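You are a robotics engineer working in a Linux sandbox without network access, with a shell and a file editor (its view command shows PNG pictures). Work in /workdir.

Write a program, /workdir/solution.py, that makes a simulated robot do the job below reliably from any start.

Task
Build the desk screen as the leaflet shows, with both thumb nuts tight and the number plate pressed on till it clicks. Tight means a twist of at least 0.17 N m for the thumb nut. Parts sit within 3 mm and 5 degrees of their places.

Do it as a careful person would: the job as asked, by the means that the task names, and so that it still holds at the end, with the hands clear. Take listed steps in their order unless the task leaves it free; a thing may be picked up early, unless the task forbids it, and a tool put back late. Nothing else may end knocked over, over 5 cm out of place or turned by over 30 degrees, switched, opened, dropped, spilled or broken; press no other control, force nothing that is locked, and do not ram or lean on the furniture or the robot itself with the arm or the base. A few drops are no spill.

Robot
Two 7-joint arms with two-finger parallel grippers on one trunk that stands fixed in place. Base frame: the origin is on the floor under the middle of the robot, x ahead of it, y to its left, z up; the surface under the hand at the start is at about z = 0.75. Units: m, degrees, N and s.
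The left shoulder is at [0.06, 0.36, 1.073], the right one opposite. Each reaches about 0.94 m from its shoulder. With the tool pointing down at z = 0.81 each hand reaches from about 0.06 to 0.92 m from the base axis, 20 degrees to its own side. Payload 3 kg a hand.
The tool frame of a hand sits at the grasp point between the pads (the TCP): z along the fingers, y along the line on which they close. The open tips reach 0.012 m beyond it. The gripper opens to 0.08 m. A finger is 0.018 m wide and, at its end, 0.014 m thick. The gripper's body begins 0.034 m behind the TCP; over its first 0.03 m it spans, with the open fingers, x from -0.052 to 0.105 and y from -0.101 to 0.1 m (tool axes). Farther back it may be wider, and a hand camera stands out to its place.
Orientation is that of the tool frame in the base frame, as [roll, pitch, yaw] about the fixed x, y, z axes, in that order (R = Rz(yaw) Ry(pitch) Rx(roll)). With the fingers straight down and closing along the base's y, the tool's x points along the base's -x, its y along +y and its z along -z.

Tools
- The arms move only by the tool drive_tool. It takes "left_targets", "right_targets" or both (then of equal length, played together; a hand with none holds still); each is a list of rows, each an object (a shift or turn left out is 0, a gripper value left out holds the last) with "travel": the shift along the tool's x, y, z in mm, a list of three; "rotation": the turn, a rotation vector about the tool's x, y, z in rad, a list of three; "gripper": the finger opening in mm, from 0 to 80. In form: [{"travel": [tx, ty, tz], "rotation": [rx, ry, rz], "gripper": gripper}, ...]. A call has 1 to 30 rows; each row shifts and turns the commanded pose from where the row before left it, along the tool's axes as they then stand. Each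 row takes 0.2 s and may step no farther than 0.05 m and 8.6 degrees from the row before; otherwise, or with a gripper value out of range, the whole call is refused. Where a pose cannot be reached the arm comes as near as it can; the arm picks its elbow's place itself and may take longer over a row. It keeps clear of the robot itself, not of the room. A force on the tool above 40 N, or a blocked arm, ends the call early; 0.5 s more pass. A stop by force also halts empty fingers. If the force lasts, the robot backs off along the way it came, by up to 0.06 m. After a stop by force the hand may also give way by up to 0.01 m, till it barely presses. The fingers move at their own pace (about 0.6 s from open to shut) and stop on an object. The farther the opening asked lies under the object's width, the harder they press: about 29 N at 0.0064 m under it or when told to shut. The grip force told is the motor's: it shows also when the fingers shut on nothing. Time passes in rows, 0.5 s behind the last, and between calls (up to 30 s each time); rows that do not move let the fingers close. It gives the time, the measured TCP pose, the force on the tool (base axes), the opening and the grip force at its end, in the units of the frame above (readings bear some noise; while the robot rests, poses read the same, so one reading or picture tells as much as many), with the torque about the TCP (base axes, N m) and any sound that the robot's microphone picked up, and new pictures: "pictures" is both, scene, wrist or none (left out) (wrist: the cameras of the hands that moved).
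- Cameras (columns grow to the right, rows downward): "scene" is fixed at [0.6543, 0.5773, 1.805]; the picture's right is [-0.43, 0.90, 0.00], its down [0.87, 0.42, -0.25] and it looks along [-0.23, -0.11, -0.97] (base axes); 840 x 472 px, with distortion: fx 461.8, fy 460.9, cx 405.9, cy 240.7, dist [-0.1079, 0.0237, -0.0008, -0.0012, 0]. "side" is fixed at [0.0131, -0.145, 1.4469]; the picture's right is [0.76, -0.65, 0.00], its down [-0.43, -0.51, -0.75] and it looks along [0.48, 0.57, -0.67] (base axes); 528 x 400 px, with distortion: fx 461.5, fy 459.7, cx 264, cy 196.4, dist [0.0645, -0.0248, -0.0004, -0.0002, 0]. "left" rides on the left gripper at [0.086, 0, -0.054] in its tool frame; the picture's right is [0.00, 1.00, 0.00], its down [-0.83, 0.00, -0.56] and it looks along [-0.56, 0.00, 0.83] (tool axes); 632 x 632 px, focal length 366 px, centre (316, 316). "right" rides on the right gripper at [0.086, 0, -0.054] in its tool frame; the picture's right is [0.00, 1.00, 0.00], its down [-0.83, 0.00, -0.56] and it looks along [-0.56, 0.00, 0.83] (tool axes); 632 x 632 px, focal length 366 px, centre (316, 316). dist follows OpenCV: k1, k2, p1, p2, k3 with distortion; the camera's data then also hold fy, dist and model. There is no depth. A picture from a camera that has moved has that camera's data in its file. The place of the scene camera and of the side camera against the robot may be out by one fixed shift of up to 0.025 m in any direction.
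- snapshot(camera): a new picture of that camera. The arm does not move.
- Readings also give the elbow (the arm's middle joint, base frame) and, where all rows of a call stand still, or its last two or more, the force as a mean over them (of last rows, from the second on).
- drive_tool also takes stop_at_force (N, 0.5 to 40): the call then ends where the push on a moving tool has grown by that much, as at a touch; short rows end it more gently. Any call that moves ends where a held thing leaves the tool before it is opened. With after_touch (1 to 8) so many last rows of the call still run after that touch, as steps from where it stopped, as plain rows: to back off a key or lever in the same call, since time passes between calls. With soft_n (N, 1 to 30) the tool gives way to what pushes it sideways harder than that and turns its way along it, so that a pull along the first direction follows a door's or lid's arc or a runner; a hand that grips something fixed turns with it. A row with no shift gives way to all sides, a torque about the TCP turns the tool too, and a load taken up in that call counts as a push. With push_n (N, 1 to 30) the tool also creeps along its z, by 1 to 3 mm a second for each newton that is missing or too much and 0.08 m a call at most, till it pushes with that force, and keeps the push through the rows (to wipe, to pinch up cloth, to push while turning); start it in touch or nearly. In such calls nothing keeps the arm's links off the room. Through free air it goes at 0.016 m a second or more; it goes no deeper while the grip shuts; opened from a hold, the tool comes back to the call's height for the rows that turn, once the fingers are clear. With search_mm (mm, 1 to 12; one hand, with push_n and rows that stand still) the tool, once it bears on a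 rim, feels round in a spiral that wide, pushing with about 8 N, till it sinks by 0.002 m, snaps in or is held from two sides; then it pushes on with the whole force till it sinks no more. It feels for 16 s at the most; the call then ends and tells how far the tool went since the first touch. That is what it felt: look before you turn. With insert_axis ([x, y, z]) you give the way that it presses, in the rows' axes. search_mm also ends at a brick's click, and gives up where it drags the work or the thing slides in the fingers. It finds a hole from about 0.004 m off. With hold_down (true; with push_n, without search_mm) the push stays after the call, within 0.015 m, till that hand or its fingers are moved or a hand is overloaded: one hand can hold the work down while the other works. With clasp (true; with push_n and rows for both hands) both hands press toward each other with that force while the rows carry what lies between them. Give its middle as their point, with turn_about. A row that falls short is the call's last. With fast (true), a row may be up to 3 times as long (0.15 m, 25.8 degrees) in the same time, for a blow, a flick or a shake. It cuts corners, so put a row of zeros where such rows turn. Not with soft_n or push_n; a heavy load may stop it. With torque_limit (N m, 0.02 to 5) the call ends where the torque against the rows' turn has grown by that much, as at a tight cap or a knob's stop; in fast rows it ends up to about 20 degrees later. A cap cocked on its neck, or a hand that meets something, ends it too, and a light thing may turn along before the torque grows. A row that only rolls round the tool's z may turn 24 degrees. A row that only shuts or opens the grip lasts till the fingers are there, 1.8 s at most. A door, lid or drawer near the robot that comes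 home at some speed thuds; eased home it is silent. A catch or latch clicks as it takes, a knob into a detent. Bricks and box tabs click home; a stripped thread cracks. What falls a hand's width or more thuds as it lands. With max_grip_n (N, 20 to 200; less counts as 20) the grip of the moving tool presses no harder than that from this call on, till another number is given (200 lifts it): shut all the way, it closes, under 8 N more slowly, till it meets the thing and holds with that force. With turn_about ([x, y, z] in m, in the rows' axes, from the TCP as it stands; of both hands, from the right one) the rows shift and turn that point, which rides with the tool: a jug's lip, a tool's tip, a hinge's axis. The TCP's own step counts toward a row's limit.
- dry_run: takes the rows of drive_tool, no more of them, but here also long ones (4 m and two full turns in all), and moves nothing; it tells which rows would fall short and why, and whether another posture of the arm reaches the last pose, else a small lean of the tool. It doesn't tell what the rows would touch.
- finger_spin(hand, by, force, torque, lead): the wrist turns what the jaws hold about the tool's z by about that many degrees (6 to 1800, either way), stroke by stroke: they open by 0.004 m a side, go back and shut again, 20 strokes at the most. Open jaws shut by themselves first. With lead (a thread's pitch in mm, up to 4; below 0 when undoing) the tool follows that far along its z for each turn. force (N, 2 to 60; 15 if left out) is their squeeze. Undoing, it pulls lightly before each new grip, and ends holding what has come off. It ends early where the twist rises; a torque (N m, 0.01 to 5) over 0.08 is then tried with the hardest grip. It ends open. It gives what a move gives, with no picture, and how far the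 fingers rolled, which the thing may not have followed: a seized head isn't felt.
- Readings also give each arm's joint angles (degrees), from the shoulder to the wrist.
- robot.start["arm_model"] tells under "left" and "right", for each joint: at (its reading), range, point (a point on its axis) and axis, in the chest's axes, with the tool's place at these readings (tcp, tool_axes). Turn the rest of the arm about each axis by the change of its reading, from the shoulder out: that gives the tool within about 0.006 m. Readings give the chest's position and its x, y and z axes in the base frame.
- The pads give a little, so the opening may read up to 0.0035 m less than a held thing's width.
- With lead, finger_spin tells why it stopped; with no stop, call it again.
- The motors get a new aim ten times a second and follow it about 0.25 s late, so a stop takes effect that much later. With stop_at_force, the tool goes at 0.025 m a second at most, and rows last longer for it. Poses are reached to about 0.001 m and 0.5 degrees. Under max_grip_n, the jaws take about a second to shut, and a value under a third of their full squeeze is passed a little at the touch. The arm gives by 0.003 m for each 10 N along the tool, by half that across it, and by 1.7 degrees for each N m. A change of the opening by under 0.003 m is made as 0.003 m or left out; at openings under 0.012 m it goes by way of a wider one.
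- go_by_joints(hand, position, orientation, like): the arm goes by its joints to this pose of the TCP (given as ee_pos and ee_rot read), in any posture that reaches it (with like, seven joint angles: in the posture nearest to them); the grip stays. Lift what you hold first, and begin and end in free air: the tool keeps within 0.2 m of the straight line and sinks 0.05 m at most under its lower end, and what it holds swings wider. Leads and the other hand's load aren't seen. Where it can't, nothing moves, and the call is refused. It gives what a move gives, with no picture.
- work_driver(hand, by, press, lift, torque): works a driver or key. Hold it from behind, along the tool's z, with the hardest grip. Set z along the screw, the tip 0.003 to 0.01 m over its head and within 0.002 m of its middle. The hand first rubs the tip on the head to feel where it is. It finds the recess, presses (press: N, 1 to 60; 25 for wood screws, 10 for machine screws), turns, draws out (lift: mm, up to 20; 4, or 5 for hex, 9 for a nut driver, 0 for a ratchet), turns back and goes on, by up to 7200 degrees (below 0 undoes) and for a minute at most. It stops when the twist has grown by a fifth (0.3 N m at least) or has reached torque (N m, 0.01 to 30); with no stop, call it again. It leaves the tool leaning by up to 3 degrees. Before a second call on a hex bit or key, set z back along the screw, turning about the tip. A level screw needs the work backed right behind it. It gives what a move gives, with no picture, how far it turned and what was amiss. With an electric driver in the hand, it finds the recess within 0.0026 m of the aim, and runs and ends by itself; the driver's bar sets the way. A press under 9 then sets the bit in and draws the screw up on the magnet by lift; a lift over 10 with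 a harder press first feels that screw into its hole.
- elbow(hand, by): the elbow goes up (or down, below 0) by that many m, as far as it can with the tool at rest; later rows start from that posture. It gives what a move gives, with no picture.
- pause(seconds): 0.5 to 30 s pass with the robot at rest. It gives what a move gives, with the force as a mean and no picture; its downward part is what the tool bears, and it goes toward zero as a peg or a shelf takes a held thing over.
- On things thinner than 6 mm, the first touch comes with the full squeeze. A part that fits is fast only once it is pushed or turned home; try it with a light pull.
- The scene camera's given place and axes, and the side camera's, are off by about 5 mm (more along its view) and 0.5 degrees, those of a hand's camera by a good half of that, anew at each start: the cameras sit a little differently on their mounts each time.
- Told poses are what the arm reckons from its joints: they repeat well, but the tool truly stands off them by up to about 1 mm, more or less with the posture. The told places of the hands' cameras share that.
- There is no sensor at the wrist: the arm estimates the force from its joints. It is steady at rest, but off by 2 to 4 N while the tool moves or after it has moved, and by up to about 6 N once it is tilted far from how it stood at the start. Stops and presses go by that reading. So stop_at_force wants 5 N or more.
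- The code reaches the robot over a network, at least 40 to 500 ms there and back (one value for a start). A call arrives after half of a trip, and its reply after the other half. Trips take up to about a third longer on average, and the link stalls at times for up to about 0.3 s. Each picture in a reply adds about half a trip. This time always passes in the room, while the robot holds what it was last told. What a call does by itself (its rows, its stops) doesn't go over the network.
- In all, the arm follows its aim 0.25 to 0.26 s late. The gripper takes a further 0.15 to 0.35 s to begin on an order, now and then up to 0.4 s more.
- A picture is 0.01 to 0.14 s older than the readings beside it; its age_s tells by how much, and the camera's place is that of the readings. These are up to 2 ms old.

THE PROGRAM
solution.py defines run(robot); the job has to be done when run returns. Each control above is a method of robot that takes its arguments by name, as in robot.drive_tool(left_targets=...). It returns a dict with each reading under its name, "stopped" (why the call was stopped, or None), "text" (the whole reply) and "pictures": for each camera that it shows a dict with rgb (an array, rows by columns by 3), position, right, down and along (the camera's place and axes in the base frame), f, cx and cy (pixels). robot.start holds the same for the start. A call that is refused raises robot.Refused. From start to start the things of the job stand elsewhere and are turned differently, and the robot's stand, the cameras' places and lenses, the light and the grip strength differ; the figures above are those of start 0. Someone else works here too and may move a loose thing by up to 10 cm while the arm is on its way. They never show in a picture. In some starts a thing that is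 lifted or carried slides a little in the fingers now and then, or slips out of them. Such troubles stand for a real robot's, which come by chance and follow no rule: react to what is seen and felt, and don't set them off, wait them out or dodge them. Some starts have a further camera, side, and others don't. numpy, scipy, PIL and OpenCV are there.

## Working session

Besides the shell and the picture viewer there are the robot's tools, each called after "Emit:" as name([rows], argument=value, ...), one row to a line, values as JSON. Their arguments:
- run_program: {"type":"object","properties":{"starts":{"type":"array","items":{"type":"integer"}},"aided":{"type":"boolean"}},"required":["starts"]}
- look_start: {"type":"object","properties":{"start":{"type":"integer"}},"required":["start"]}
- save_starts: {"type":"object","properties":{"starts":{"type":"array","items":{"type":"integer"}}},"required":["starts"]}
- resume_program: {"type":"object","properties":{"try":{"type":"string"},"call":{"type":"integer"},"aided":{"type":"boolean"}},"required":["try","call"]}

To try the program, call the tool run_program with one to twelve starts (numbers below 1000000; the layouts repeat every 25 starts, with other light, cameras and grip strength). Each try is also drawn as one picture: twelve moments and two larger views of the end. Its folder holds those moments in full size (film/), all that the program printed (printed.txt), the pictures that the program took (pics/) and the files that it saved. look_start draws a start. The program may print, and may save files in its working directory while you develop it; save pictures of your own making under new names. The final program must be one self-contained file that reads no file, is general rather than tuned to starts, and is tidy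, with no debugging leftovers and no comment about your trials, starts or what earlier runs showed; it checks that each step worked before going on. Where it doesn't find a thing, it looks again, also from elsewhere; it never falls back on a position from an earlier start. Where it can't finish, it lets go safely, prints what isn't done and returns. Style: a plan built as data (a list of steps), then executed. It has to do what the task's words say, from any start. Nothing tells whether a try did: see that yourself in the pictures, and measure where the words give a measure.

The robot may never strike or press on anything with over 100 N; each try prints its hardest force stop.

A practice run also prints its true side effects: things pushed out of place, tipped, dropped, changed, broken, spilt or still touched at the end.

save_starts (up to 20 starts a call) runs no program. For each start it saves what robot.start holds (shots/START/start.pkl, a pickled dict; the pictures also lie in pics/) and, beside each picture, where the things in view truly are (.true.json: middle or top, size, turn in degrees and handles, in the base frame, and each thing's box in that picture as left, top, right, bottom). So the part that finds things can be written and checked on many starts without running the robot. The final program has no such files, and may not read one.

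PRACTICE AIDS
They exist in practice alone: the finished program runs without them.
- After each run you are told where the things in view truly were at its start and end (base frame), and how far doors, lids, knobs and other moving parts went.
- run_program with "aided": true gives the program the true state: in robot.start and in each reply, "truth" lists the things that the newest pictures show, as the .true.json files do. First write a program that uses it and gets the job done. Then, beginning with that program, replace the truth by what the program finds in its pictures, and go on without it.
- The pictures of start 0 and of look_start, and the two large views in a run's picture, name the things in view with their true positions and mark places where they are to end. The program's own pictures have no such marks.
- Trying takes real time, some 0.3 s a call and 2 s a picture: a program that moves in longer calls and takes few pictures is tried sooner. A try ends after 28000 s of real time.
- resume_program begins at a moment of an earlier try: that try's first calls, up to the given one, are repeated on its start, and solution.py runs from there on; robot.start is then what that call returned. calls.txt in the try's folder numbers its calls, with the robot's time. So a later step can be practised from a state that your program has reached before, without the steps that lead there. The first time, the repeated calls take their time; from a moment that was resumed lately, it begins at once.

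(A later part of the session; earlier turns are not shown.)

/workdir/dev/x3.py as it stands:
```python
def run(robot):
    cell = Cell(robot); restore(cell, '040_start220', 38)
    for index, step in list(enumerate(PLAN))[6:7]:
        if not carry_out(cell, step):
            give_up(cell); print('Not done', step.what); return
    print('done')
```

View /workdir/runs/041_start220/film.png

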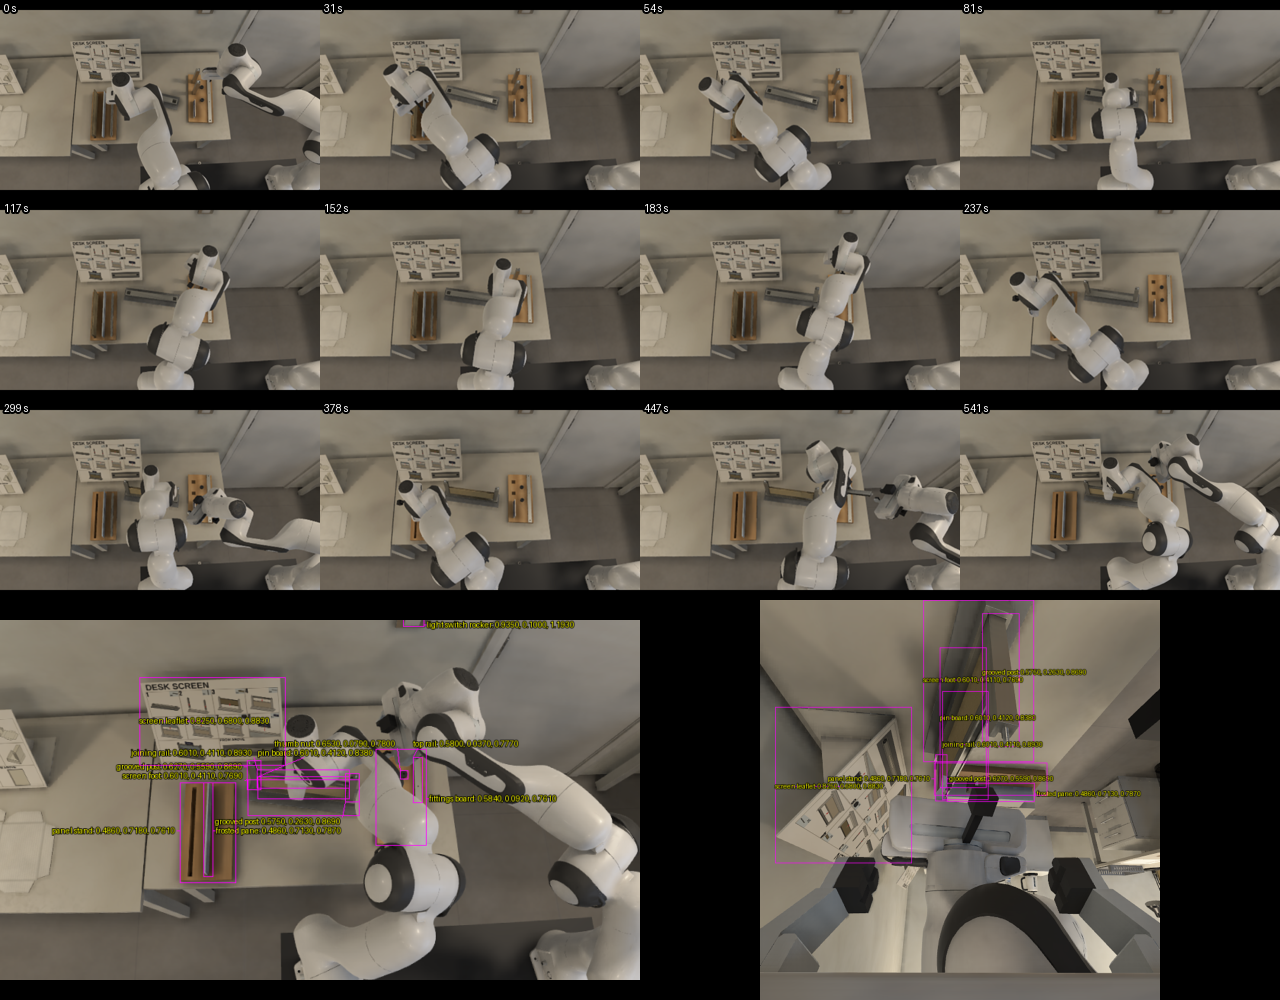

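```bash
cd /workdir && ls src dev | head -80 && cat dev/mk.sh dev/res.sh && wc -l src/*.py
```

```text
dev:
base.py
crop.py
e1.py
e10.py
e11.py
e12.py
e2.py
e3.py
e4.py
e5.py
e6.py
e7.py
e8.py
e9.py
ed.py
f1.py
f2.py
f3.py
fake.py
fing.pkl
fing.py
fk.sh
hooks.py
lg.sh
m.png
m2.png
m3.png
meas.py
meas0.pkl
meas0_cam.pkl
mk.sh
mos.py
ov
plan.py
res.sh
rp.py
src_v1
src_v2
src_v3
src_v4
src_v5
src_v6
src_v7
summ.py
t10.py
t11.py
t12.py
t2.py
t3.py
t5.py
t6.py
t7.py
t8.py
t9.py
t_vis.py
x1.py
x2.py
x3.py
x4.py
x5.py
x6.py

src:
a_geom.py
b_shape.py
c_kit.py
d_vision.py
e_arm.py
f_cell.py
g_places.py
h_jobs.py
i_plan.py
#!/bin/bash
# mk.sh [final | extra dev files]
cd /workdir
if [ "$1" = final ]; then cat src/*.py > solution.py; else cat src/*.py dev/hooks.py "$@" > solution.py; fi
python3 -m py_compile solution.py && wc -l solution.py
#!/bin/bash
# res.sh rundir last-view first-step [last-step] : dev build that resumes the plan
cat > /workdir/dev/x3.py <<EOT
def run(robot):
    cell = Cell(robot); restore(cell, '$1', $2)
    for index, step in list(enumerate(PLAN))[$3:${4:-99}]:
        if not carry_out(cell, step):
            give_up(cell); print('Not done', step.what); return
    print('done')
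EOT
/workdir/dev/mk.sh dev/x3.py
   95 src/a_geom.py
  116 src/b_shape.py
  131 src/c_kit.py
  305 src/d_vision.py
  296 src/e_arm.py
  326 src/f_cell.py
  172 src/g_places.py
  380 src/h_jobs.py
   72 src/i_plan.py
 1893 total
```

```bash
cd /workdir && cat src/h_jobs.py src/i_plan.py
```

```text
# ---------------------------------------------------------------- taking and placing

NUDGES = ((0, 0), (0, 0), (1.2, 0), (-1.2, 0), (0, 1.0), (0, -1.0))
TIGHT = 0.28        # N m on a thumb nut, well over the 0.17 that it must have


def fit_grip(cell, view, part, starts, span):
    """Mark and pose of a held part's best fit from those starts (along, down, pitch); staying put is favoured."""
    was, found = part.pose, []
    for along, down, pitch in starts:
        part.pose = was.stepped(vec(along, 0, -down, 0, pitch, 0), was.inv.p)
        mark = locate([view], part, cell.known(), span, axes=())
        found.append((mark - 0.12 * any((along, down, pitch)), part.pose))
    part.pose = was
    return max(found, key=lambda fit: fit[0])


def measure_grip(cell, view, part):
    """Measures how a held part sits between the pads, searching widely if it has slid; tells whether it was seen."""
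    span = 4, 0, 4, 0, 2, 0
    mark, pose = fit_grip(cell, view, part, itertools.product([0], range(0, 25, 6), [0]), span)
    if mark < 0.45:
        mark, pose = fit_grip(cell, view, part, itertools.product((-7, 0, 7), range(0, 25, 6), range(-16, 17, 4)), span)
    if mark > 0.3:
        part.pose = pose
    return mark > 0.3


def slid_by(cell, view, part):
    """How much lower than believed a held part hangs in the fingers."""
    _, pose = fit_grip(cell, view, part, itertools.product([0], range(0, 25, 4), [0]), (1.5, 0, 2, 0, 0, 0))
    return -pose.step_from(part.pose, pivot_of(part))[2]


def has_slid(cell, view, nut):
    """Whether a held nut sits otherwise than it was taken."""
    was = nut.pose
    slide([view], nut, cell.known(), (0, 0, 6, 0, 0, 0))
    mark, moved = support([view], nut, cell.known(), ()), np.linalg.norm(nut.pose.p - was.p)
    nut.pose = was
    return mark < 0.2 or moved > 1.5 + 0.3 * cell.retries


def watch(cell, arm):
    """A picture of the screen by the other hand, with its place corrected by what it shows."""
    view = arm.other.look()
    if not cell.orient(view):
        cell.foot.strayed = True
        raise Trouble('the screen is not where it was')
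    return view


def pick(cell, arm, part, grip):
    """Measures a part and closes the fingers on it."""
    yaw, above = heading(part.pose @ grip), part.height - part.grasp + 32
    if part.shape in (POST, NUT):
        cell.study(arm, [yaw], [(part, [min(part.height, POST_TOP) * EZ])])
    else:
        cell.study(arm, [yaw - 90, yaw + 90], [(part, part.ends(part.height))])
    tool = part.pose @ grip
    if arm.limb_room(tool, [(p.shape, p.pose) for p in cell.standing()]) < 70:
        arm.square_up(tool)
    cell.check(arm.look(tool.raised(above), part.width + 14), part)
    arm.settle(tool.raised(above), np.zeros((1, 3)), 0.5)
    part.strayed = True
    if arm.feel(tool, 8):
        raise Trouble(f'the hand met something over the {part.name}')
    arm.grip(0)
    if not -4 < arm.opening - part.width < 2:
        raise Trouble(f'the {part.name} is not in the fingers')
    part.origin, part.pose = part.pose, Pose(arm.pose.inv(tool.p) * (1, 0, 1)) @ grip.inv
    part.holder, part.strayed, arm.held = arm, False, part


def take(cell, part):
    """Chooses an arm and a place for a part, measures that place and picks the part up."""
    transfer = best_transfer(cell, part)
    arm, place = transfer.arm, transfer.place
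    cell.calibrate(arm)
    sights = [(guide, [spot]) for guide, spot in guides_of(cell, part, place)]
    cell.study(arm, [heading(cell.foot.pose @ place @ transfer.grip)], sights)
    if not part.holder:
        pick(cell, arm, part, transfer.grip)
        lift(cell, arm)
    return arm, place


def lift(cell, arm):
    """Lifts the held part a little; if it slides in the fingers, it is set down again to be taken anew."""
    part, low = arm.held, arm.aim
    arm.feel(low.raised(25), 15, picture=True)
    drop = slid_by(cell, arm.view(), part)
    if drop > 4.5 + cell.retries:
        arm.feel(low.raised(min(drop, 25) - 3))
        let_go(arm)
        part.pose, part.strayed = part.origin, True
        raise Trouble(f'the {part.name} slid in the fingers')
    arm.glide(arm.between(arm.aim, low.raised(45)))


def let_go(arm):
    """Opens the fingers and draws the hand up and off."""
    part = arm.part_with()
    arm.grip(part.width + 14)
    arm.glide(arm.between(arm.aim, arm.aim.raised(part.height - part.grasp + 35), 20))


def put_back(arm):
    """Sets the held part down where it was taken from."""
    part = arm.held
    tool = part.origin @ part.pose.inv
    arm.travel(tool.raised(45))
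    arm.settle(tool.raised(24), part.pose(part.ends(0)), 0.5)
    arm.feel(tool.raised(-3))
    let_go(arm)
    part.pose, part.strayed = part.origin, True


def stand_up(cell, lying):
    """Picks up a part that has toppled; the other hand takes it by one end and rolls it upright between the fingers."""
    part = lying.rolled
    if not lying.holder:
        if part.shape is not PLATE and lying.pose.inv(part.pose.p)[1] < 0:
            lying.pose = lying.pose @ flat(0, 0, 0, 180)    # its underside faces the spot where it came down
        transfer = best_transfer(cell, lying)
        cell.calibrate(transfer.arm)
        pick(cell, transfer.arm, lying, transfer.grip)
        lift(cell, transfer.arm)
    arm, helper = lying.holder, lying.holder.other
    meeting = vec(470, 150 * arm.side, TABLE + 430)
    arm.travel(Pose(meeting, pointing(helper.bearing(meeting) + 180, -50)))
    middle = arm.pose @ Pose(lying.pose((0, 0, lying.height / 2)), turn(EY, 90) @ turn(EZ, 180))
    along = max(lying.ends(0)[1, 0] - 24, 47)
    end, off = middle @ Pose(-along * EZ), middle @ Pose(-(along + 65) * EZ)
    helper.glide(helper.route(off), opening=lying.width + 16)
    try:
        if helper.feel(end, 10):
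            raise Trouble(f'the {helper.hand} hand met the {part.name}')
        helper.grip(0)
        if abs(helper.opening - lying.width) > 4:
            raise Trouble(f'the {helper.hand} hand has no hold on the {part.name}')
        arm.grip(lying.width + 20)
        helper.twist(-90 * np.sign(lying.pose.R[0, 0]), 6)
        part.pose = lying.pose @ Pose((lying.grasp - part.grasp) * EZ)
        arm.glide([arm.aim @ lying.pose @ Pose((lying.height - part.height) / 2 * EZ) @ part.pose.inv])
        cell.parts[part.name], arm.held, part.holder, lying.holder, part.origin = part, part, arm, None, lying.origin
    finally:
        arm.grip(0)
        helper.grip(lying.width + 16)
        helper.follow([helper.aim @ Pose(-back * EZ) for back in (3, 10, 25, 45, 60, 65)])
    helper.glide(helper.between(helper.aim, off))


def regauge(cell, arm, watched):
    """Measures the grip by the watching hand's camera or by the hand's own, which shows of a panel only its height."""
    part = arm.held
    view = watch(cell, arm) if watched else arm.look()
    if watched or part.shape not in PANELS:
        return measure_grip(cell, view, part)
    drop = slid_by(cell, view, part)
    part.pose = part.pose @ Pose(-drop * (drop > 3) * EZ)
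    return True


def hover(cell, arm, place, watched):
    """Holds the part over its guides and measures how it sits, and a post's socket too."""
    part = arm.held
    arm.travel(seat_of(cell, part, place).raised(part.entry + (14 if watched else 26)) @ part.pose.inv)
    seen = watched and part.shape not in PANELS and regauge(cell, arm, False)
    seen = regauge(cell, arm, watched) or seen
    if not seen and cell.retries < 2:
        raise Trouble(f'the {part.name} is not to be seen in the fingers')
    if part.shape is POST:
        cell.measure(arm.last_view, cell.foot, (2, 2, 0, 0, 0, 0.5))


def post_lookout(cell, arm, place):
    """Brings the held part high over its seat and the other hand to where it can watch; tells whether it can."""
    part = arm.held
    arm.travel(seat_of(cell, part, place).raised(part.entry + 40) @ part.pose.inv)
    lookout = cell.lookout(arm.other, part, part.ends(0))
    if lookout:
        arm.other.glide(arm.other.route(lookout), opening=80)
        regauge(cell, arm, True)
    return bool(lookout)


def enter(cell, arm, tool, watched):
    """Feels the held part into its guides; tells whether it went in, and did not catch with one end and tip."""
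    part, held = arm.held, arm.held.pose
    arm.settle(tool.raised(part.entry + 4), held(part.ends(0)), 0.5)
    if arm.feel(tool.raised(max(part.entry - 5, 3))):
        return False
    if part.shape is not POST:
        regauge(cell, arm, watched)
    return abs(part.pose.step_from(held)[4]) < 0.6 + 0.2 * cell.retries


def lower(cell, arm, place, watched=False):
    """Lowers the held part into its guides until it rests on its seat."""
    part = arm.held
    for nudge in NUDGES:
        hover(cell, arm, place, watched)
        seat = seat_of(cell, part, place)
        tool = seat @ flat(*nudge, 0) @ part.pose.inv
        proud = lambda: (arm.pose @ part.pose).p[2] - seat.p[2]
        if enter(cell, arm, tool, watched):
            if not arm.feel(tool.raised(-4)) or proud() > 1.5:
                regauge(cell, arm, watched)
            if proud() < 4:
                return seat
        arm.feel(tool.raised(part.entry + 14), 15)
    raise Trouble(f'the {part.name} does not go in')


def leave_fitted(arm, seat):
    part = arm.held
    part.fitted, part.floor = True, seat.p[2]
    let_go(arm)
    part.pose = seat


def check_height(cell, arm, part, watched):
    """Makes sure, by a picture from the side, that a part stands on its seat."""
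    if not watched:
        across = [cell.foot.pose.yaw + 90, cell.foot.pose.yaw - 90]
        arm.travel(cell.vantage(arm, across, part, part.ends(part.height)), opening=80)
    view, seat = watch(cell, arm if watched else arm.other), part.pose
    slide([view], part, cell.known(), (0, 1.5, 2, 0, 0, 0))
    mark = support([view], part, cell.known(), (2,))
    part.pose = seat
    if mark < 0.3 - 0.04 * cell.retries:
        raise Trouble(f'the {part.name} is not to be seen in its place')


# ---------------------------------------------------------------- the steps

def find_kit(cell, _):
    cell.survey()


def shift_foot(cell, foot):
    """Shifts the foot a little if the arms would lack reach or room."""
    shift = best_foot_shift(cell)
    if shift is None:
        return
    arm = shift.arm
    cell.calibrate(arm)
    pick(cell, arm, foot, shift.grip)
    start, end = arm.aim, shift.place @ foot.pose.inv
    try:
        arm.glide([*arm.between(start, start.raised(10), 3), *arm.between(start.raised(10), end.raised(10), 8)])
    finally:
        if arm.held:
            arm.unload()
            let_go(arm)
        left_at, foot.pose = foot.pose, foot.origin
        cell.move_to(foot, flat(*left_at.p[:2], TABLE, left_at.yaw))
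    cell.search(foot)


def stand_post(cell, post):
    if not post.fitted:
        arm, place = take(cell, post)
        leave_fitted(arm, lower(cell, arm, place))
    arm = cell.calibrated_arm(post.pose.p)
    cell.study(arm, [heading(arm.aim)], [(post, [POST_TOP * EZ])])


def slot_in(cell, part):
    arm, watched = cell.calibrated_arm(cell.foot.pose.p), False
    if not part.fitted:
        arm, place = take(cell, part)
        watched = post_lookout(cell, arm, place)
        leave_fitted(arm, lower(cell, arm, place, watched))
    check_height(cell, arm, part, watched)


def take_level(cell, nut):
    """Takes a nut; one that has strayed may lie aslant, so it is first set down flat in its place on the board."""
    arm, place = take(cell, nut)
    home = cell.base_of(nut).pose(nut.home.p)
    if np.linalg.norm(nut.origin.p - home) < 6:
        return arm, place
    nut.origin = flat(*home, arm.bearing(home) - heading(nut.pose.inv))
    put_back(arm)
    nut.floor, nut.strayed = TABLE + BOARD_TOP, False
    return take(cell, nut)


def thread_takes(arm):
    """Gives the held nut three quarters of a turn; if that does not draw it down, it is turned back."""
    before = arm.pose.p[2]
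    arm.twist(270, push_n=4)
    if before - arm.pose.p[2] > 0.15:
        return True
    arm.twist(-270, push_n=2)
    return False


def start_nut(cell, nut):
    """Sets a nut on its stud and starts the thread without letting go."""
    arm, place = take_level(cell, nut)
    place = wound_back(cell, arm, place)
    for nudge in NUDGES:
        view = arm.look(seat_of(cell, nut, place).raised(30) @ nut.pose.inv)
        if has_slid(cell, view, nut):
            break
        cell.measure(view, guides_of(cell, nut, place)[0][0], (2, 2, 0, 0, 0, 0.5), sure=0.33)
        seat = seat_of(cell, nut, place)
        tool = seat @ flat(*nudge, 0) @ nut.pose.inv
        arm.settle(tool.raised(nut.entry + 5), nut.pose.p[None], 0.4)
        arm.feel(tool, 5)
        if 3 < arm.pose.p[2] - tool.p[2] < nut.entry + 0.2 + 0.1 * cell.retries and thread_takes(arm):
            arm.part_with()
            nut.pose, nut.floor, nut.fitted = seat, seat.p[2], True
            return arm
        arm.feel(tool.raised(30), 15)
    put_back(arm)
    raise Trouble(f'the {nut.name} has to be taken anew')


def wound_back(cell, arm, place):
    """A nut's place, turned so that the wrist has most of its range ahead of it."""
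    seat = cell.foot.pose @ place
    return place @ flat(0, 0, 0, arm.bearing(seat.p) + 140 - 45 * arm.side - heading(seat @ arm.held.pose.inv))


def reach_nut(cell, nut):
    """Brings open fingers round a nut that is on its stud."""
    arm = cell.calibrated_arm(nut.pose.p)
    tool = Pose((*nut.pose.p[:2], nut.floor + nut.grasp + 2), pointing(arm.bearing(nut.pose.p)))
    arm.travel(tool.raised(40), opening=nut.width + 14)
    if arm.feel(tool, 8):
        raise Trouble(f'the hand met something over the {nut.name}')
    return arm


def screw_on(cell, nut):
    arm = reach_nut(cell, nut) if nut.fitted else start_nut(cell, nut)
    for spin, turns in enumerate((2, 2, 2.5, 1, 1, 1)):
        reply = cell.note(cell.robot.finger_spin(hand=arm.hand, by=360 * turns, force=15, torque=TIGHT, lead=1.0))
        arm.reckon_anew()
        if reply['stopped'] or spin >= 2:
            arm.grip(0)
            if arm.opening < nut.width - 5:
                nut.pose, nut.floor, nut.fitted, nut.strayed = flat(*nut.pose.p[:2], TABLE), TABLE, False, True
                raise Trouble(f'the {nut.name} came off its stud')
            resisted = 'torque' in (arm.twist(24, 1.5, torque_limit=TIGHT + 0.04) or '')
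            arm.grip(nut.width + 14)
            if resisted:
                break
    else:
        raise Trouble(f'the {nut.name} does not get tight')
    arm.glide(arm.between(arm.aim, arm.aim.raised(35), 20))
    cell.study(arm, [heading(arm.aim)], [(nut, [nut.height * EZ])])


def press_on(cell, plate):
    arm, watched = cell.calibrated_arm(cell.foot.pose.p), False
    if not plate.fitted:
        arm, place = take(cell, plate)
        watched = post_lookout(cell, arm, place)
        cell.sounds.clear()
        seat = lower(cell, arm, place, watched)
        for push in (24, 28, 30):
            arm.call([{}] * 14, push_n=push)
            if cell.sounds:
                break
        else:
            raise Trouble(f'the {plate.name} does not click')
        arm.call([{}] * 8, push_n=2)
        leave_fitted(arm, seat)
    check_height(cell, arm, plate, watched)


def clear_hands(cell, _):
    cell.make_way(None)


# ---------------------------------------------------------------- the plan

@dataclass(frozen=True)
class Step:
    what: str
    job: object
    part: str = None
    attempts: int = 6


PLAN = [
    Step('find the kit', find_kit, attempts=2),
    Step('bring the foot within reach', shift_foot, 'foot'),
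    Step('stand the first post in its socket', stand_post, 'first post'),
    Step('stand the second post in its socket', stand_post, 'second post'),
    Step('leave the hands room beside the screen', shift_foot, 'foot'),
    Step('slide the pin board into the grooves', slot_in, 'pin board'),
    Step('slide the joining rail onto the pin board', slot_in, 'joining rail'),
    Step('slide the frosted pane into the joining rail', slot_in, 'frosted pane'),
    Step('lay the top rail over the studs', slot_in, 'top rail'),
    Step('screw the first thumb nut tight', screw_on, 'first thumb nut'),
    Step('screw the second thumb nut tight', screw_on, 'second thumb nut'),
    Step('press the number plate on till it clicks', press_on, 'number plate'),
    Step('take the hands clear', clear_hands, attempts=2),
]


def back_off(cell):
    """Brings both hands clear of the work."""
    for arm in cell.arms.values():
        arm.reckon_anew()
        if not arm.held and arm.opening < arm.gape - 3:
            arm.grip(arm.gape)
        arm.rise()


def carry_out(cell, step):
    """Does a step; after trouble it backs off, finds what has strayed, rights what has toppled and tries again."""
    for cell.retries in range(step.attempts):
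        try:
            if cell.retries:
                back_off(cell)
                for part in [p for p in cell.standing() if p.strayed]:
                    cell.search(part)
                for part in [p for p in cell.known() if p.toppled]:
                    stand_up(cell, part)
            step.job(cell, cell.parts.get(step.part))
            return True
        except Exception as trouble:
            print(f'While trying to {step.what}: {trouble}')
    return False


def give_up(cell):
    """Sets down what is held and takes the hands away, as far as that can be done."""
    moves = [partial(back_off, cell), *(partial(put_back, arm) for arm in cell.arms.values() if arm.held),
             partial(cell.make_way, None)]
    for move in moves:
        with suppress(Exception):
            move()


def run(robot):
    cell = Cell(robot)
    for index, step in enumerate(PLAN):
        if not carry_out(cell, step):
            give_up(cell)
            print('Not done:', '; '.join(left.what for left in PLAN[index:-1]) or step.what)
            return
    print('The desk screen is built.')
```

```bash
cd /workdir && cat src/e_arm.py
```

```text
# ---------------------------------------------------------------- moving

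class Trouble(Exception):
    """Something did not go as planned."""


def heading(tool):
    """The tool's turn about the vertical: 0 where its camera looks ahead."""
    return np.degrees(np.arctan2(-tool.R[0, 1], tool.R[1, 1]))


def pointing(yaw, pitch=0.0):
    """Fingers down, turned by yaw; pitch turns the camera's view farther downward."""
    return turn(EZ, yaw) @ turn(EY, pitch) @ DOWN.R


class Arm:
    """One arm: its readings, its reach and its moves."""

    CRUISE = TABLE + 265
    MARGIN = 18.0
    GIRTH = 62.0    # radius of the wrist and the forearm

    def __init__(self, cell, hand):
        self.cell, self.hand = cell, hand
        self.side = 1 if hand == 'left' else -1
        self.shoulder = vec(60, 360 * self.side, 1073)
        self.mount, self.calibrated, self.last_view = CAMERA, False, None
        self.held, self.gape = None, 80.0
        self.aim, self.readings_of_aim = self.pose, 0

    @property
    def pose(self):
        reading = self.cell.reading
        return Pose(1000 * np.array(reading[self.hand + '_ee_pos']),
                    Rotation.from_euler('xyz', reading[self.hand + '_ee_rot'], degrees=True).as_matrix())

    @property
    def opening(self):
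        return 1000 * self.cell.reading[self.hand + '_grip_width']

    @property
    def force(self):
        return np.array(self.cell.reading[self.hand + '_force'])

    @property
    def other(self):
        return self.cell.arms[HANDS[self.hand == 'left']]

    @property
    def parking(self):
        """Where the hand waits: high up, on its own side of the work."""
        return Pose((345, self.side * max(500, self.side * self.cell.middle[1] + 300), 1150), pointing(0))

    @property
    def forearm(self):
        wrist = self.aim((0, 0, -207))
        along = unit(1000 * np.array(self.cell.reading[self.hand + '_elbow']) - wrist)
        across = unit(np.cross(EZ, along))
        return FOREARM, Pose(wrist, np.c_[across, np.cross(along, across), along])

    def bodies(self, tool, opening=None):
        """The shapes and poses of the hand and of what it holds."""
        hand = hand_shape(round(self.opening if opening is None else opening)), tool
        return [hand, (self.held.shape, tool @ self.held.pose)] if self.held else [hand]

    def bearing(self, point):
        return np.degrees(np.arctan2(point[1] - self.shoulder[1], point[0] - self.shoulder[0]))

    def swing(self, tool):
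        """The tool's turn against the arm, counted within the range of the last joint."""
        middle = -45 * self.side
        return middle + wrap(heading(tool) - self.bearing(tool.p) - middle)

    def wrist(self, tool):
        """The point where the forearm ends."""
        axis, behind = tool.R[:, 2], tool((0, 0, -207))
        back = self.shoulder - behind
        return behind + 88 * unit(back - axis * (back @ axis))

    def stretch(self, tool):
        return np.linalg.norm(self.shoulder - self.wrist(tool))

    def limb(self, tool):
        """Points along the middle of the wrist and of the forearm with its side plate, with the elbow up."""
        wrist, stretch = self.wrist(tool), self.stretch(tool)
        back = (self.shoulder - wrist) / stretch
        left = unit(np.cross(back, EZ))
        rise = 12 + np.degrees(np.arccos(min(1.0, (stretch ** 2 + 393 ** 2 - 327 ** 2) / (2 * 393 * stretch))))
        forearm = np.linspace(wrist, wrist + 240 * turn(left, rise) @ back, 13)
        return np.r_[np.linspace(tool((0, 0, -207)), wrist, 5), forearm, forearm - 70 * self.side * left]

    def ease(self, tool):
        """Roughly how many mm a pose lies inside the arm's limits."""
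        stretch = self.stretch(tool)
        return min(715 - stretch, stretch - 200, 2 * (156 - abs(self.swing(tool) + 45 * self.side)))

    def drawn_in(self, tool, most):
        """The pose, moved toward the shoulder till it stretches the arm by no more than most."""
        for _ in range(3):
            tool = tool.shifted(max(0.0, self.stretch(tool) - most) * unit((self.shoulder - tool.p) * (1, 1, 0)))
        return tool

    def limb_room(self, tool, things):
        """How near the wrist and the forearm would come to those shapes at their poses."""
        limb = self.limb(tool)
        if limb[:, 2].min() > self.CRUISE + 120:
            return np.inf
        return min((shape.distance(pose.inv(limb)) for shape, pose in things), default=np.inf) - self.GIRTH

    def room(self, tool, opening=None, ignore=()):
        """How near the arm, the hand and what it holds would come to anything else."""
        bodies = self.bodies(tool, opening)
        things = [(p.shape, p.pose) for p in self.cell.standing() if p not in ignore]
        gaps = [self.limb_room(tool, things), *(pose(shape.points)[:, 2].min() - TABLE for shape, pose in bodies)]
        if self.other not in ignore:
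            things += [*self.other.bodies(self.other.aim), self.other.forearm]
        return min(*gaps, *(gap(*body, *thing) for body in bodies for thing in things))

    def overhang(self, tool):
        """How far what the hand holds would stand out into unknown surroundings; they are freer higher up."""
        points = (tool @ self.held.pose)(self.held.shape.points) if self.held else tool.p[None]
        return (self.cell.outside(points) - np.where(points[:, 2] > self.CRUISE + 10, 90, 15)).max()

    def between(self, a, b, step=45.0, eased=True):
        """Poses from a to b, no more than step apart, turning the way that the wrist can."""
        sweep = self.swing(b) + self.bearing(b.p) - self.swing(a) - self.bearing(a.p)
        lean = rotvec(turn(EZ, -sweep) @ b.R @ a.R.T)
        rows = max(np.linalg.norm(b.p - a.p) / step, (abs(sweep) + np.linalg.norm(lean)) / 8)
        t = np.linspace(0, 1, int(np.ceil(rows * (1.5 if eased else 1) + 1e-6)) + 1)[1:]
        return [Pose(a.p + s * (b.p - a.p), turn(EZ, s * sweep) @ turn(lean, s) @ a.R)
                for s in (t * t * (3 - 2 * t) if eased else t)]

    def reckon_anew(self):
        self.aim, self.readings_of_aim = self.pose, 0

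    def call(self, rows, **options):
        """One call of drive_tool; tells why it stopped, if it did."""
        stopped = self.cell.note(self.cell.robot.drive_tool(**{self.hand + '_targets': rows}, **options))['stopped']
        if stopped or 'push_n' in options:
            self.reckon_anew()
        for arm in self.cell.arms.values():
            told = arm is self and 'left the tool' in (stopped or '')
            if arm.held and (told or arm.opening < max(arm.held.width - 5, 2)):
                part = arm.part_with()
                part.pose, part.strayed = part.upright, True
                raise Trouble(f'the {part.name} slipped out of the fingers')
        return stopped

    def part_with(self):
        """Takes note that the held part is no longer in the hand."""
        part, self.held = self.held, None
        part.pose, part.holder = self.pose @ part.pose, None
        return part

    def follow(self, poses, opening=None, picture=False, **options):
        """Drives through the poses; tells why it stopped short, if it did."""
        rows = []
        for pose in poses:
            step = pose.step_from(self.aim)
            rows.append({'travel': step[:3].tolist(), 'rotation': np.radians(step[3:]).tolist()})
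            self.aim = pose
        if opening is not None:
            rows[0]['gripper'] = self.gape = float(opening)
        for first in range(0, len(rows), 30):
            wanted = {'pictures': 'wrist'} if picture and first + 30 >= len(rows) else {}
            stopped = self.call(rows[first:first + 30], **options, **wanted)
            if stopped:
                return stopped
        return None

    def glide(self, poses, **options):
        """Drives through free air and comes to rest; the readings there correct the reckoned aim."""
        stopped = self.follow([*poses, poses[-1], poses[-1]], **options)
        if stopped:
            raise Trouble(f'the {self.hand} arm was stopped: {stopped}')
        miss = self.pose.minus(self.aim)
        self.readings_of_aim += 1
        far = np.linalg.norm(miss[:3]) > 2.5
        self.aim = self.aim.nudged(miss * (1 if far else max(0.3, 1 / (self.readings_of_aim + 0.3))))
        if np.linalg.norm(miss[:3]) > 15:
            raise Trouble(f'the {self.hand} arm cannot reach its aim')

    def route(self, goal):
        """The shortest of some ways over or round the things between here and the goal."""
        start = self.aim
        across = goal.p - start.p
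        distance, aside = np.linalg.norm(across[:2]), unit(np.cross(EZ, across))
        low = max(start.p[2], goal.p[2], self.CRUISE if distance > 150 and not self.held else 0)
        ways = itertools.product((0, 15, 35, 60, 90, 130, 170, 210, 250), (0, 60, -60, 120, -120, 180, -180))
        most = max(700.0, self.stretch(start), self.stretch(goal))
        comfort = lambda poses: min(min(self.ease(p), 20 - self.overhang(p)) for p in poses)
        best = None
        for up, out in sorted(ways, key=lambda way: way[0] + 0.5 * abs(way[1])):
            a, b = (p.raised(low + up - p.p[2]) for p in (start, goal))
            level = [a, *self.between(a, b, 30)]
            shares = [np.linalg.norm(p.p - a.p) / max(distance, 1) for p in level]
            level = [self.drawn_in(p.shifted(out * np.sin(np.pi * s) * aside), most) for p, s in zip(level, shares)]
            legs = self.between(start, a, 30), self.between(b, goal, 20)
            legs = [[self.drawn_in(p, most) for p in leg] for leg in legs]
            if np.linalg.norm(np.diff([p.p for p in level], axis=0), axis=1).max() > 48:
                continue
            slanted = [p for leg, end in zip(legs, (start, goal)) for p in leg if np.linalg.norm((p.p - end.p)[:2]) > 3]
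            if any(self.room(p) < self.MARGIN for p in level) or any(self.room(p) < 8 for p in slanted):
                continue
            if best is None or comfort(level) > best[0]:
                best = comfort(level), [*legs[0], *level[1:], *legs[1]]
            if best[0] >= min(15, comfort((start, goal))) - 1:
                break
        if best is None:
            raise Trouble(f'the {self.hand} arm finds no clear way')
        return best[1]

    def travel(self, goal, **options):
        if np.linalg.norm((goal.p - self.aim.p)[:2]) > 30:
            self.cell.make_way(self)
        self.glide(self.route(goal), **options)

    def park(self):
        """Goes to where it waits; from a tight spot it first draws back without turning."""
        try:
            way = self.route(self.parking)
        except Trouble:
            self.glide(self.route(self.aim.shifted(150 * unit((self.parking.p - self.aim.p) * (1, 1, 0)))))
            way = self.route(self.parking)
        self.glide(way)

    def square_up(self, tool):
        """High over a pose, turns the arm into the upright plane in which its forearm's room is reckoned."""
        high = self.drawn_in(tool.raised(self.CRUISE + 60 - tool.p[2]), 690)
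        self.travel(high)
        q = self.cell.reading[self.hand + '_joint angles']
        like = -self.side * self.bearing(high.p), abs(q[1]) / 2, 0, q[3], 0, q[5], self.side * self.swing(high)
        with suppress(self.cell.robot.Refused):
            self.cell.note(self.cell.robot.go_by_joints(
                hand=self.hand, position=(high.p / 1000).tolist(), like=[float(angle) for angle in like],
                orientation=Rotation.from_matrix(high.R).as_euler('xyz', degrees=True).tolist()))
        self.reckon_anew()

    def look(self, goal=None, opening=None):
        """Takes a picture with the hand's camera, from goal or from where it is."""
        if goal is None:
            self.follow([self.aim], picture=True)
        else:
            self.travel(goal, opening=opening, picture=True)
        return self.view()

    def view(self):
        cell = self.cell
        reply = cell.reading if self.hand in cell.reading.get('pictures', {}) else cell.robot.snapshot(camera=self.hand)
        tools = {hand: arm.pose for hand, arm in cell.arms.items()}
        self.last_view = View(reply['pictures'][self.hand], self, tools, self.opening)
        return self.last_view

    def settle(self, goal, points, tolerance, tries=7):
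        """Approaches goal again and again until those points of the tool frame lie over where they should."""
        for attempt in range(tries):
            miss = np.linalg.norm((self.pose(points) - goal(points))[:, :2], axis=1).max()
            if miss < tolerance * (1 + 0.15 * attempt) and abs(self.pose.p[2] - goal.p[2]) < 1:
                return
            detour = goal.nudged(vec(1.5 * (-1) ** attempt, 1.5, 6, 0.3, 0.3, 0.5 * (-1) ** (attempt // 2)))
            self.glide([*self.between(self.aim, detour, 10), detour, goal.raised(3), goal.raised(1), goal])

    def feel(self, goal, force=7.0, **options):
        """Goes straight to goal, slowly over the last mm; tells whether it met something on the way."""
        length = np.linalg.norm(goal.p - self.aim.p)
        near = goal.shifted(unit(self.aim.p - goal.p) * min(10, length))
        poses = [*self.between(self.aim, near, 12, eased=False), *self.between(near, goal, 1.5, eased=False)]
        return bool(self.follow(poses, stop_at_force=force, **options))

    def unload(self):
        """Lowers a heavy part bit by bit until the table bears its weight."""
        for _ in range(8):
            if self.force[2] < -4:
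                self.follow([self.aim.raised(-down) for down in (0.5, 1, 1.5, 2, 2, 2)])

    def grip(self, opening):
        self.gape = opening or self.gape
        self.call([{'gripper': float(opening)}])

    def twist(self, degrees, step=15.0, **options):
        """Rolls the tool clockwise, as seen from above; tells why it stopped, if it did."""
        row = {'rotation': [0, 0, np.radians(step * np.sign(degrees))]}
        stopped = self.call([row] * round(abs(degrees) / step), **options)
        self.reckon_anew()
        return stopped

    def rise(self):
        """Goes straight up, gently, until the hand and what it holds are clear of everything."""
        for up in range(0, 260, 10):
            if self.room(self.aim.raised(up)) > self.MARGIN or self.ease(self.aim.raised(up + 10)) < -10:
                break
        if up:
            self.feel(self.aim.raised(up), 15)
```

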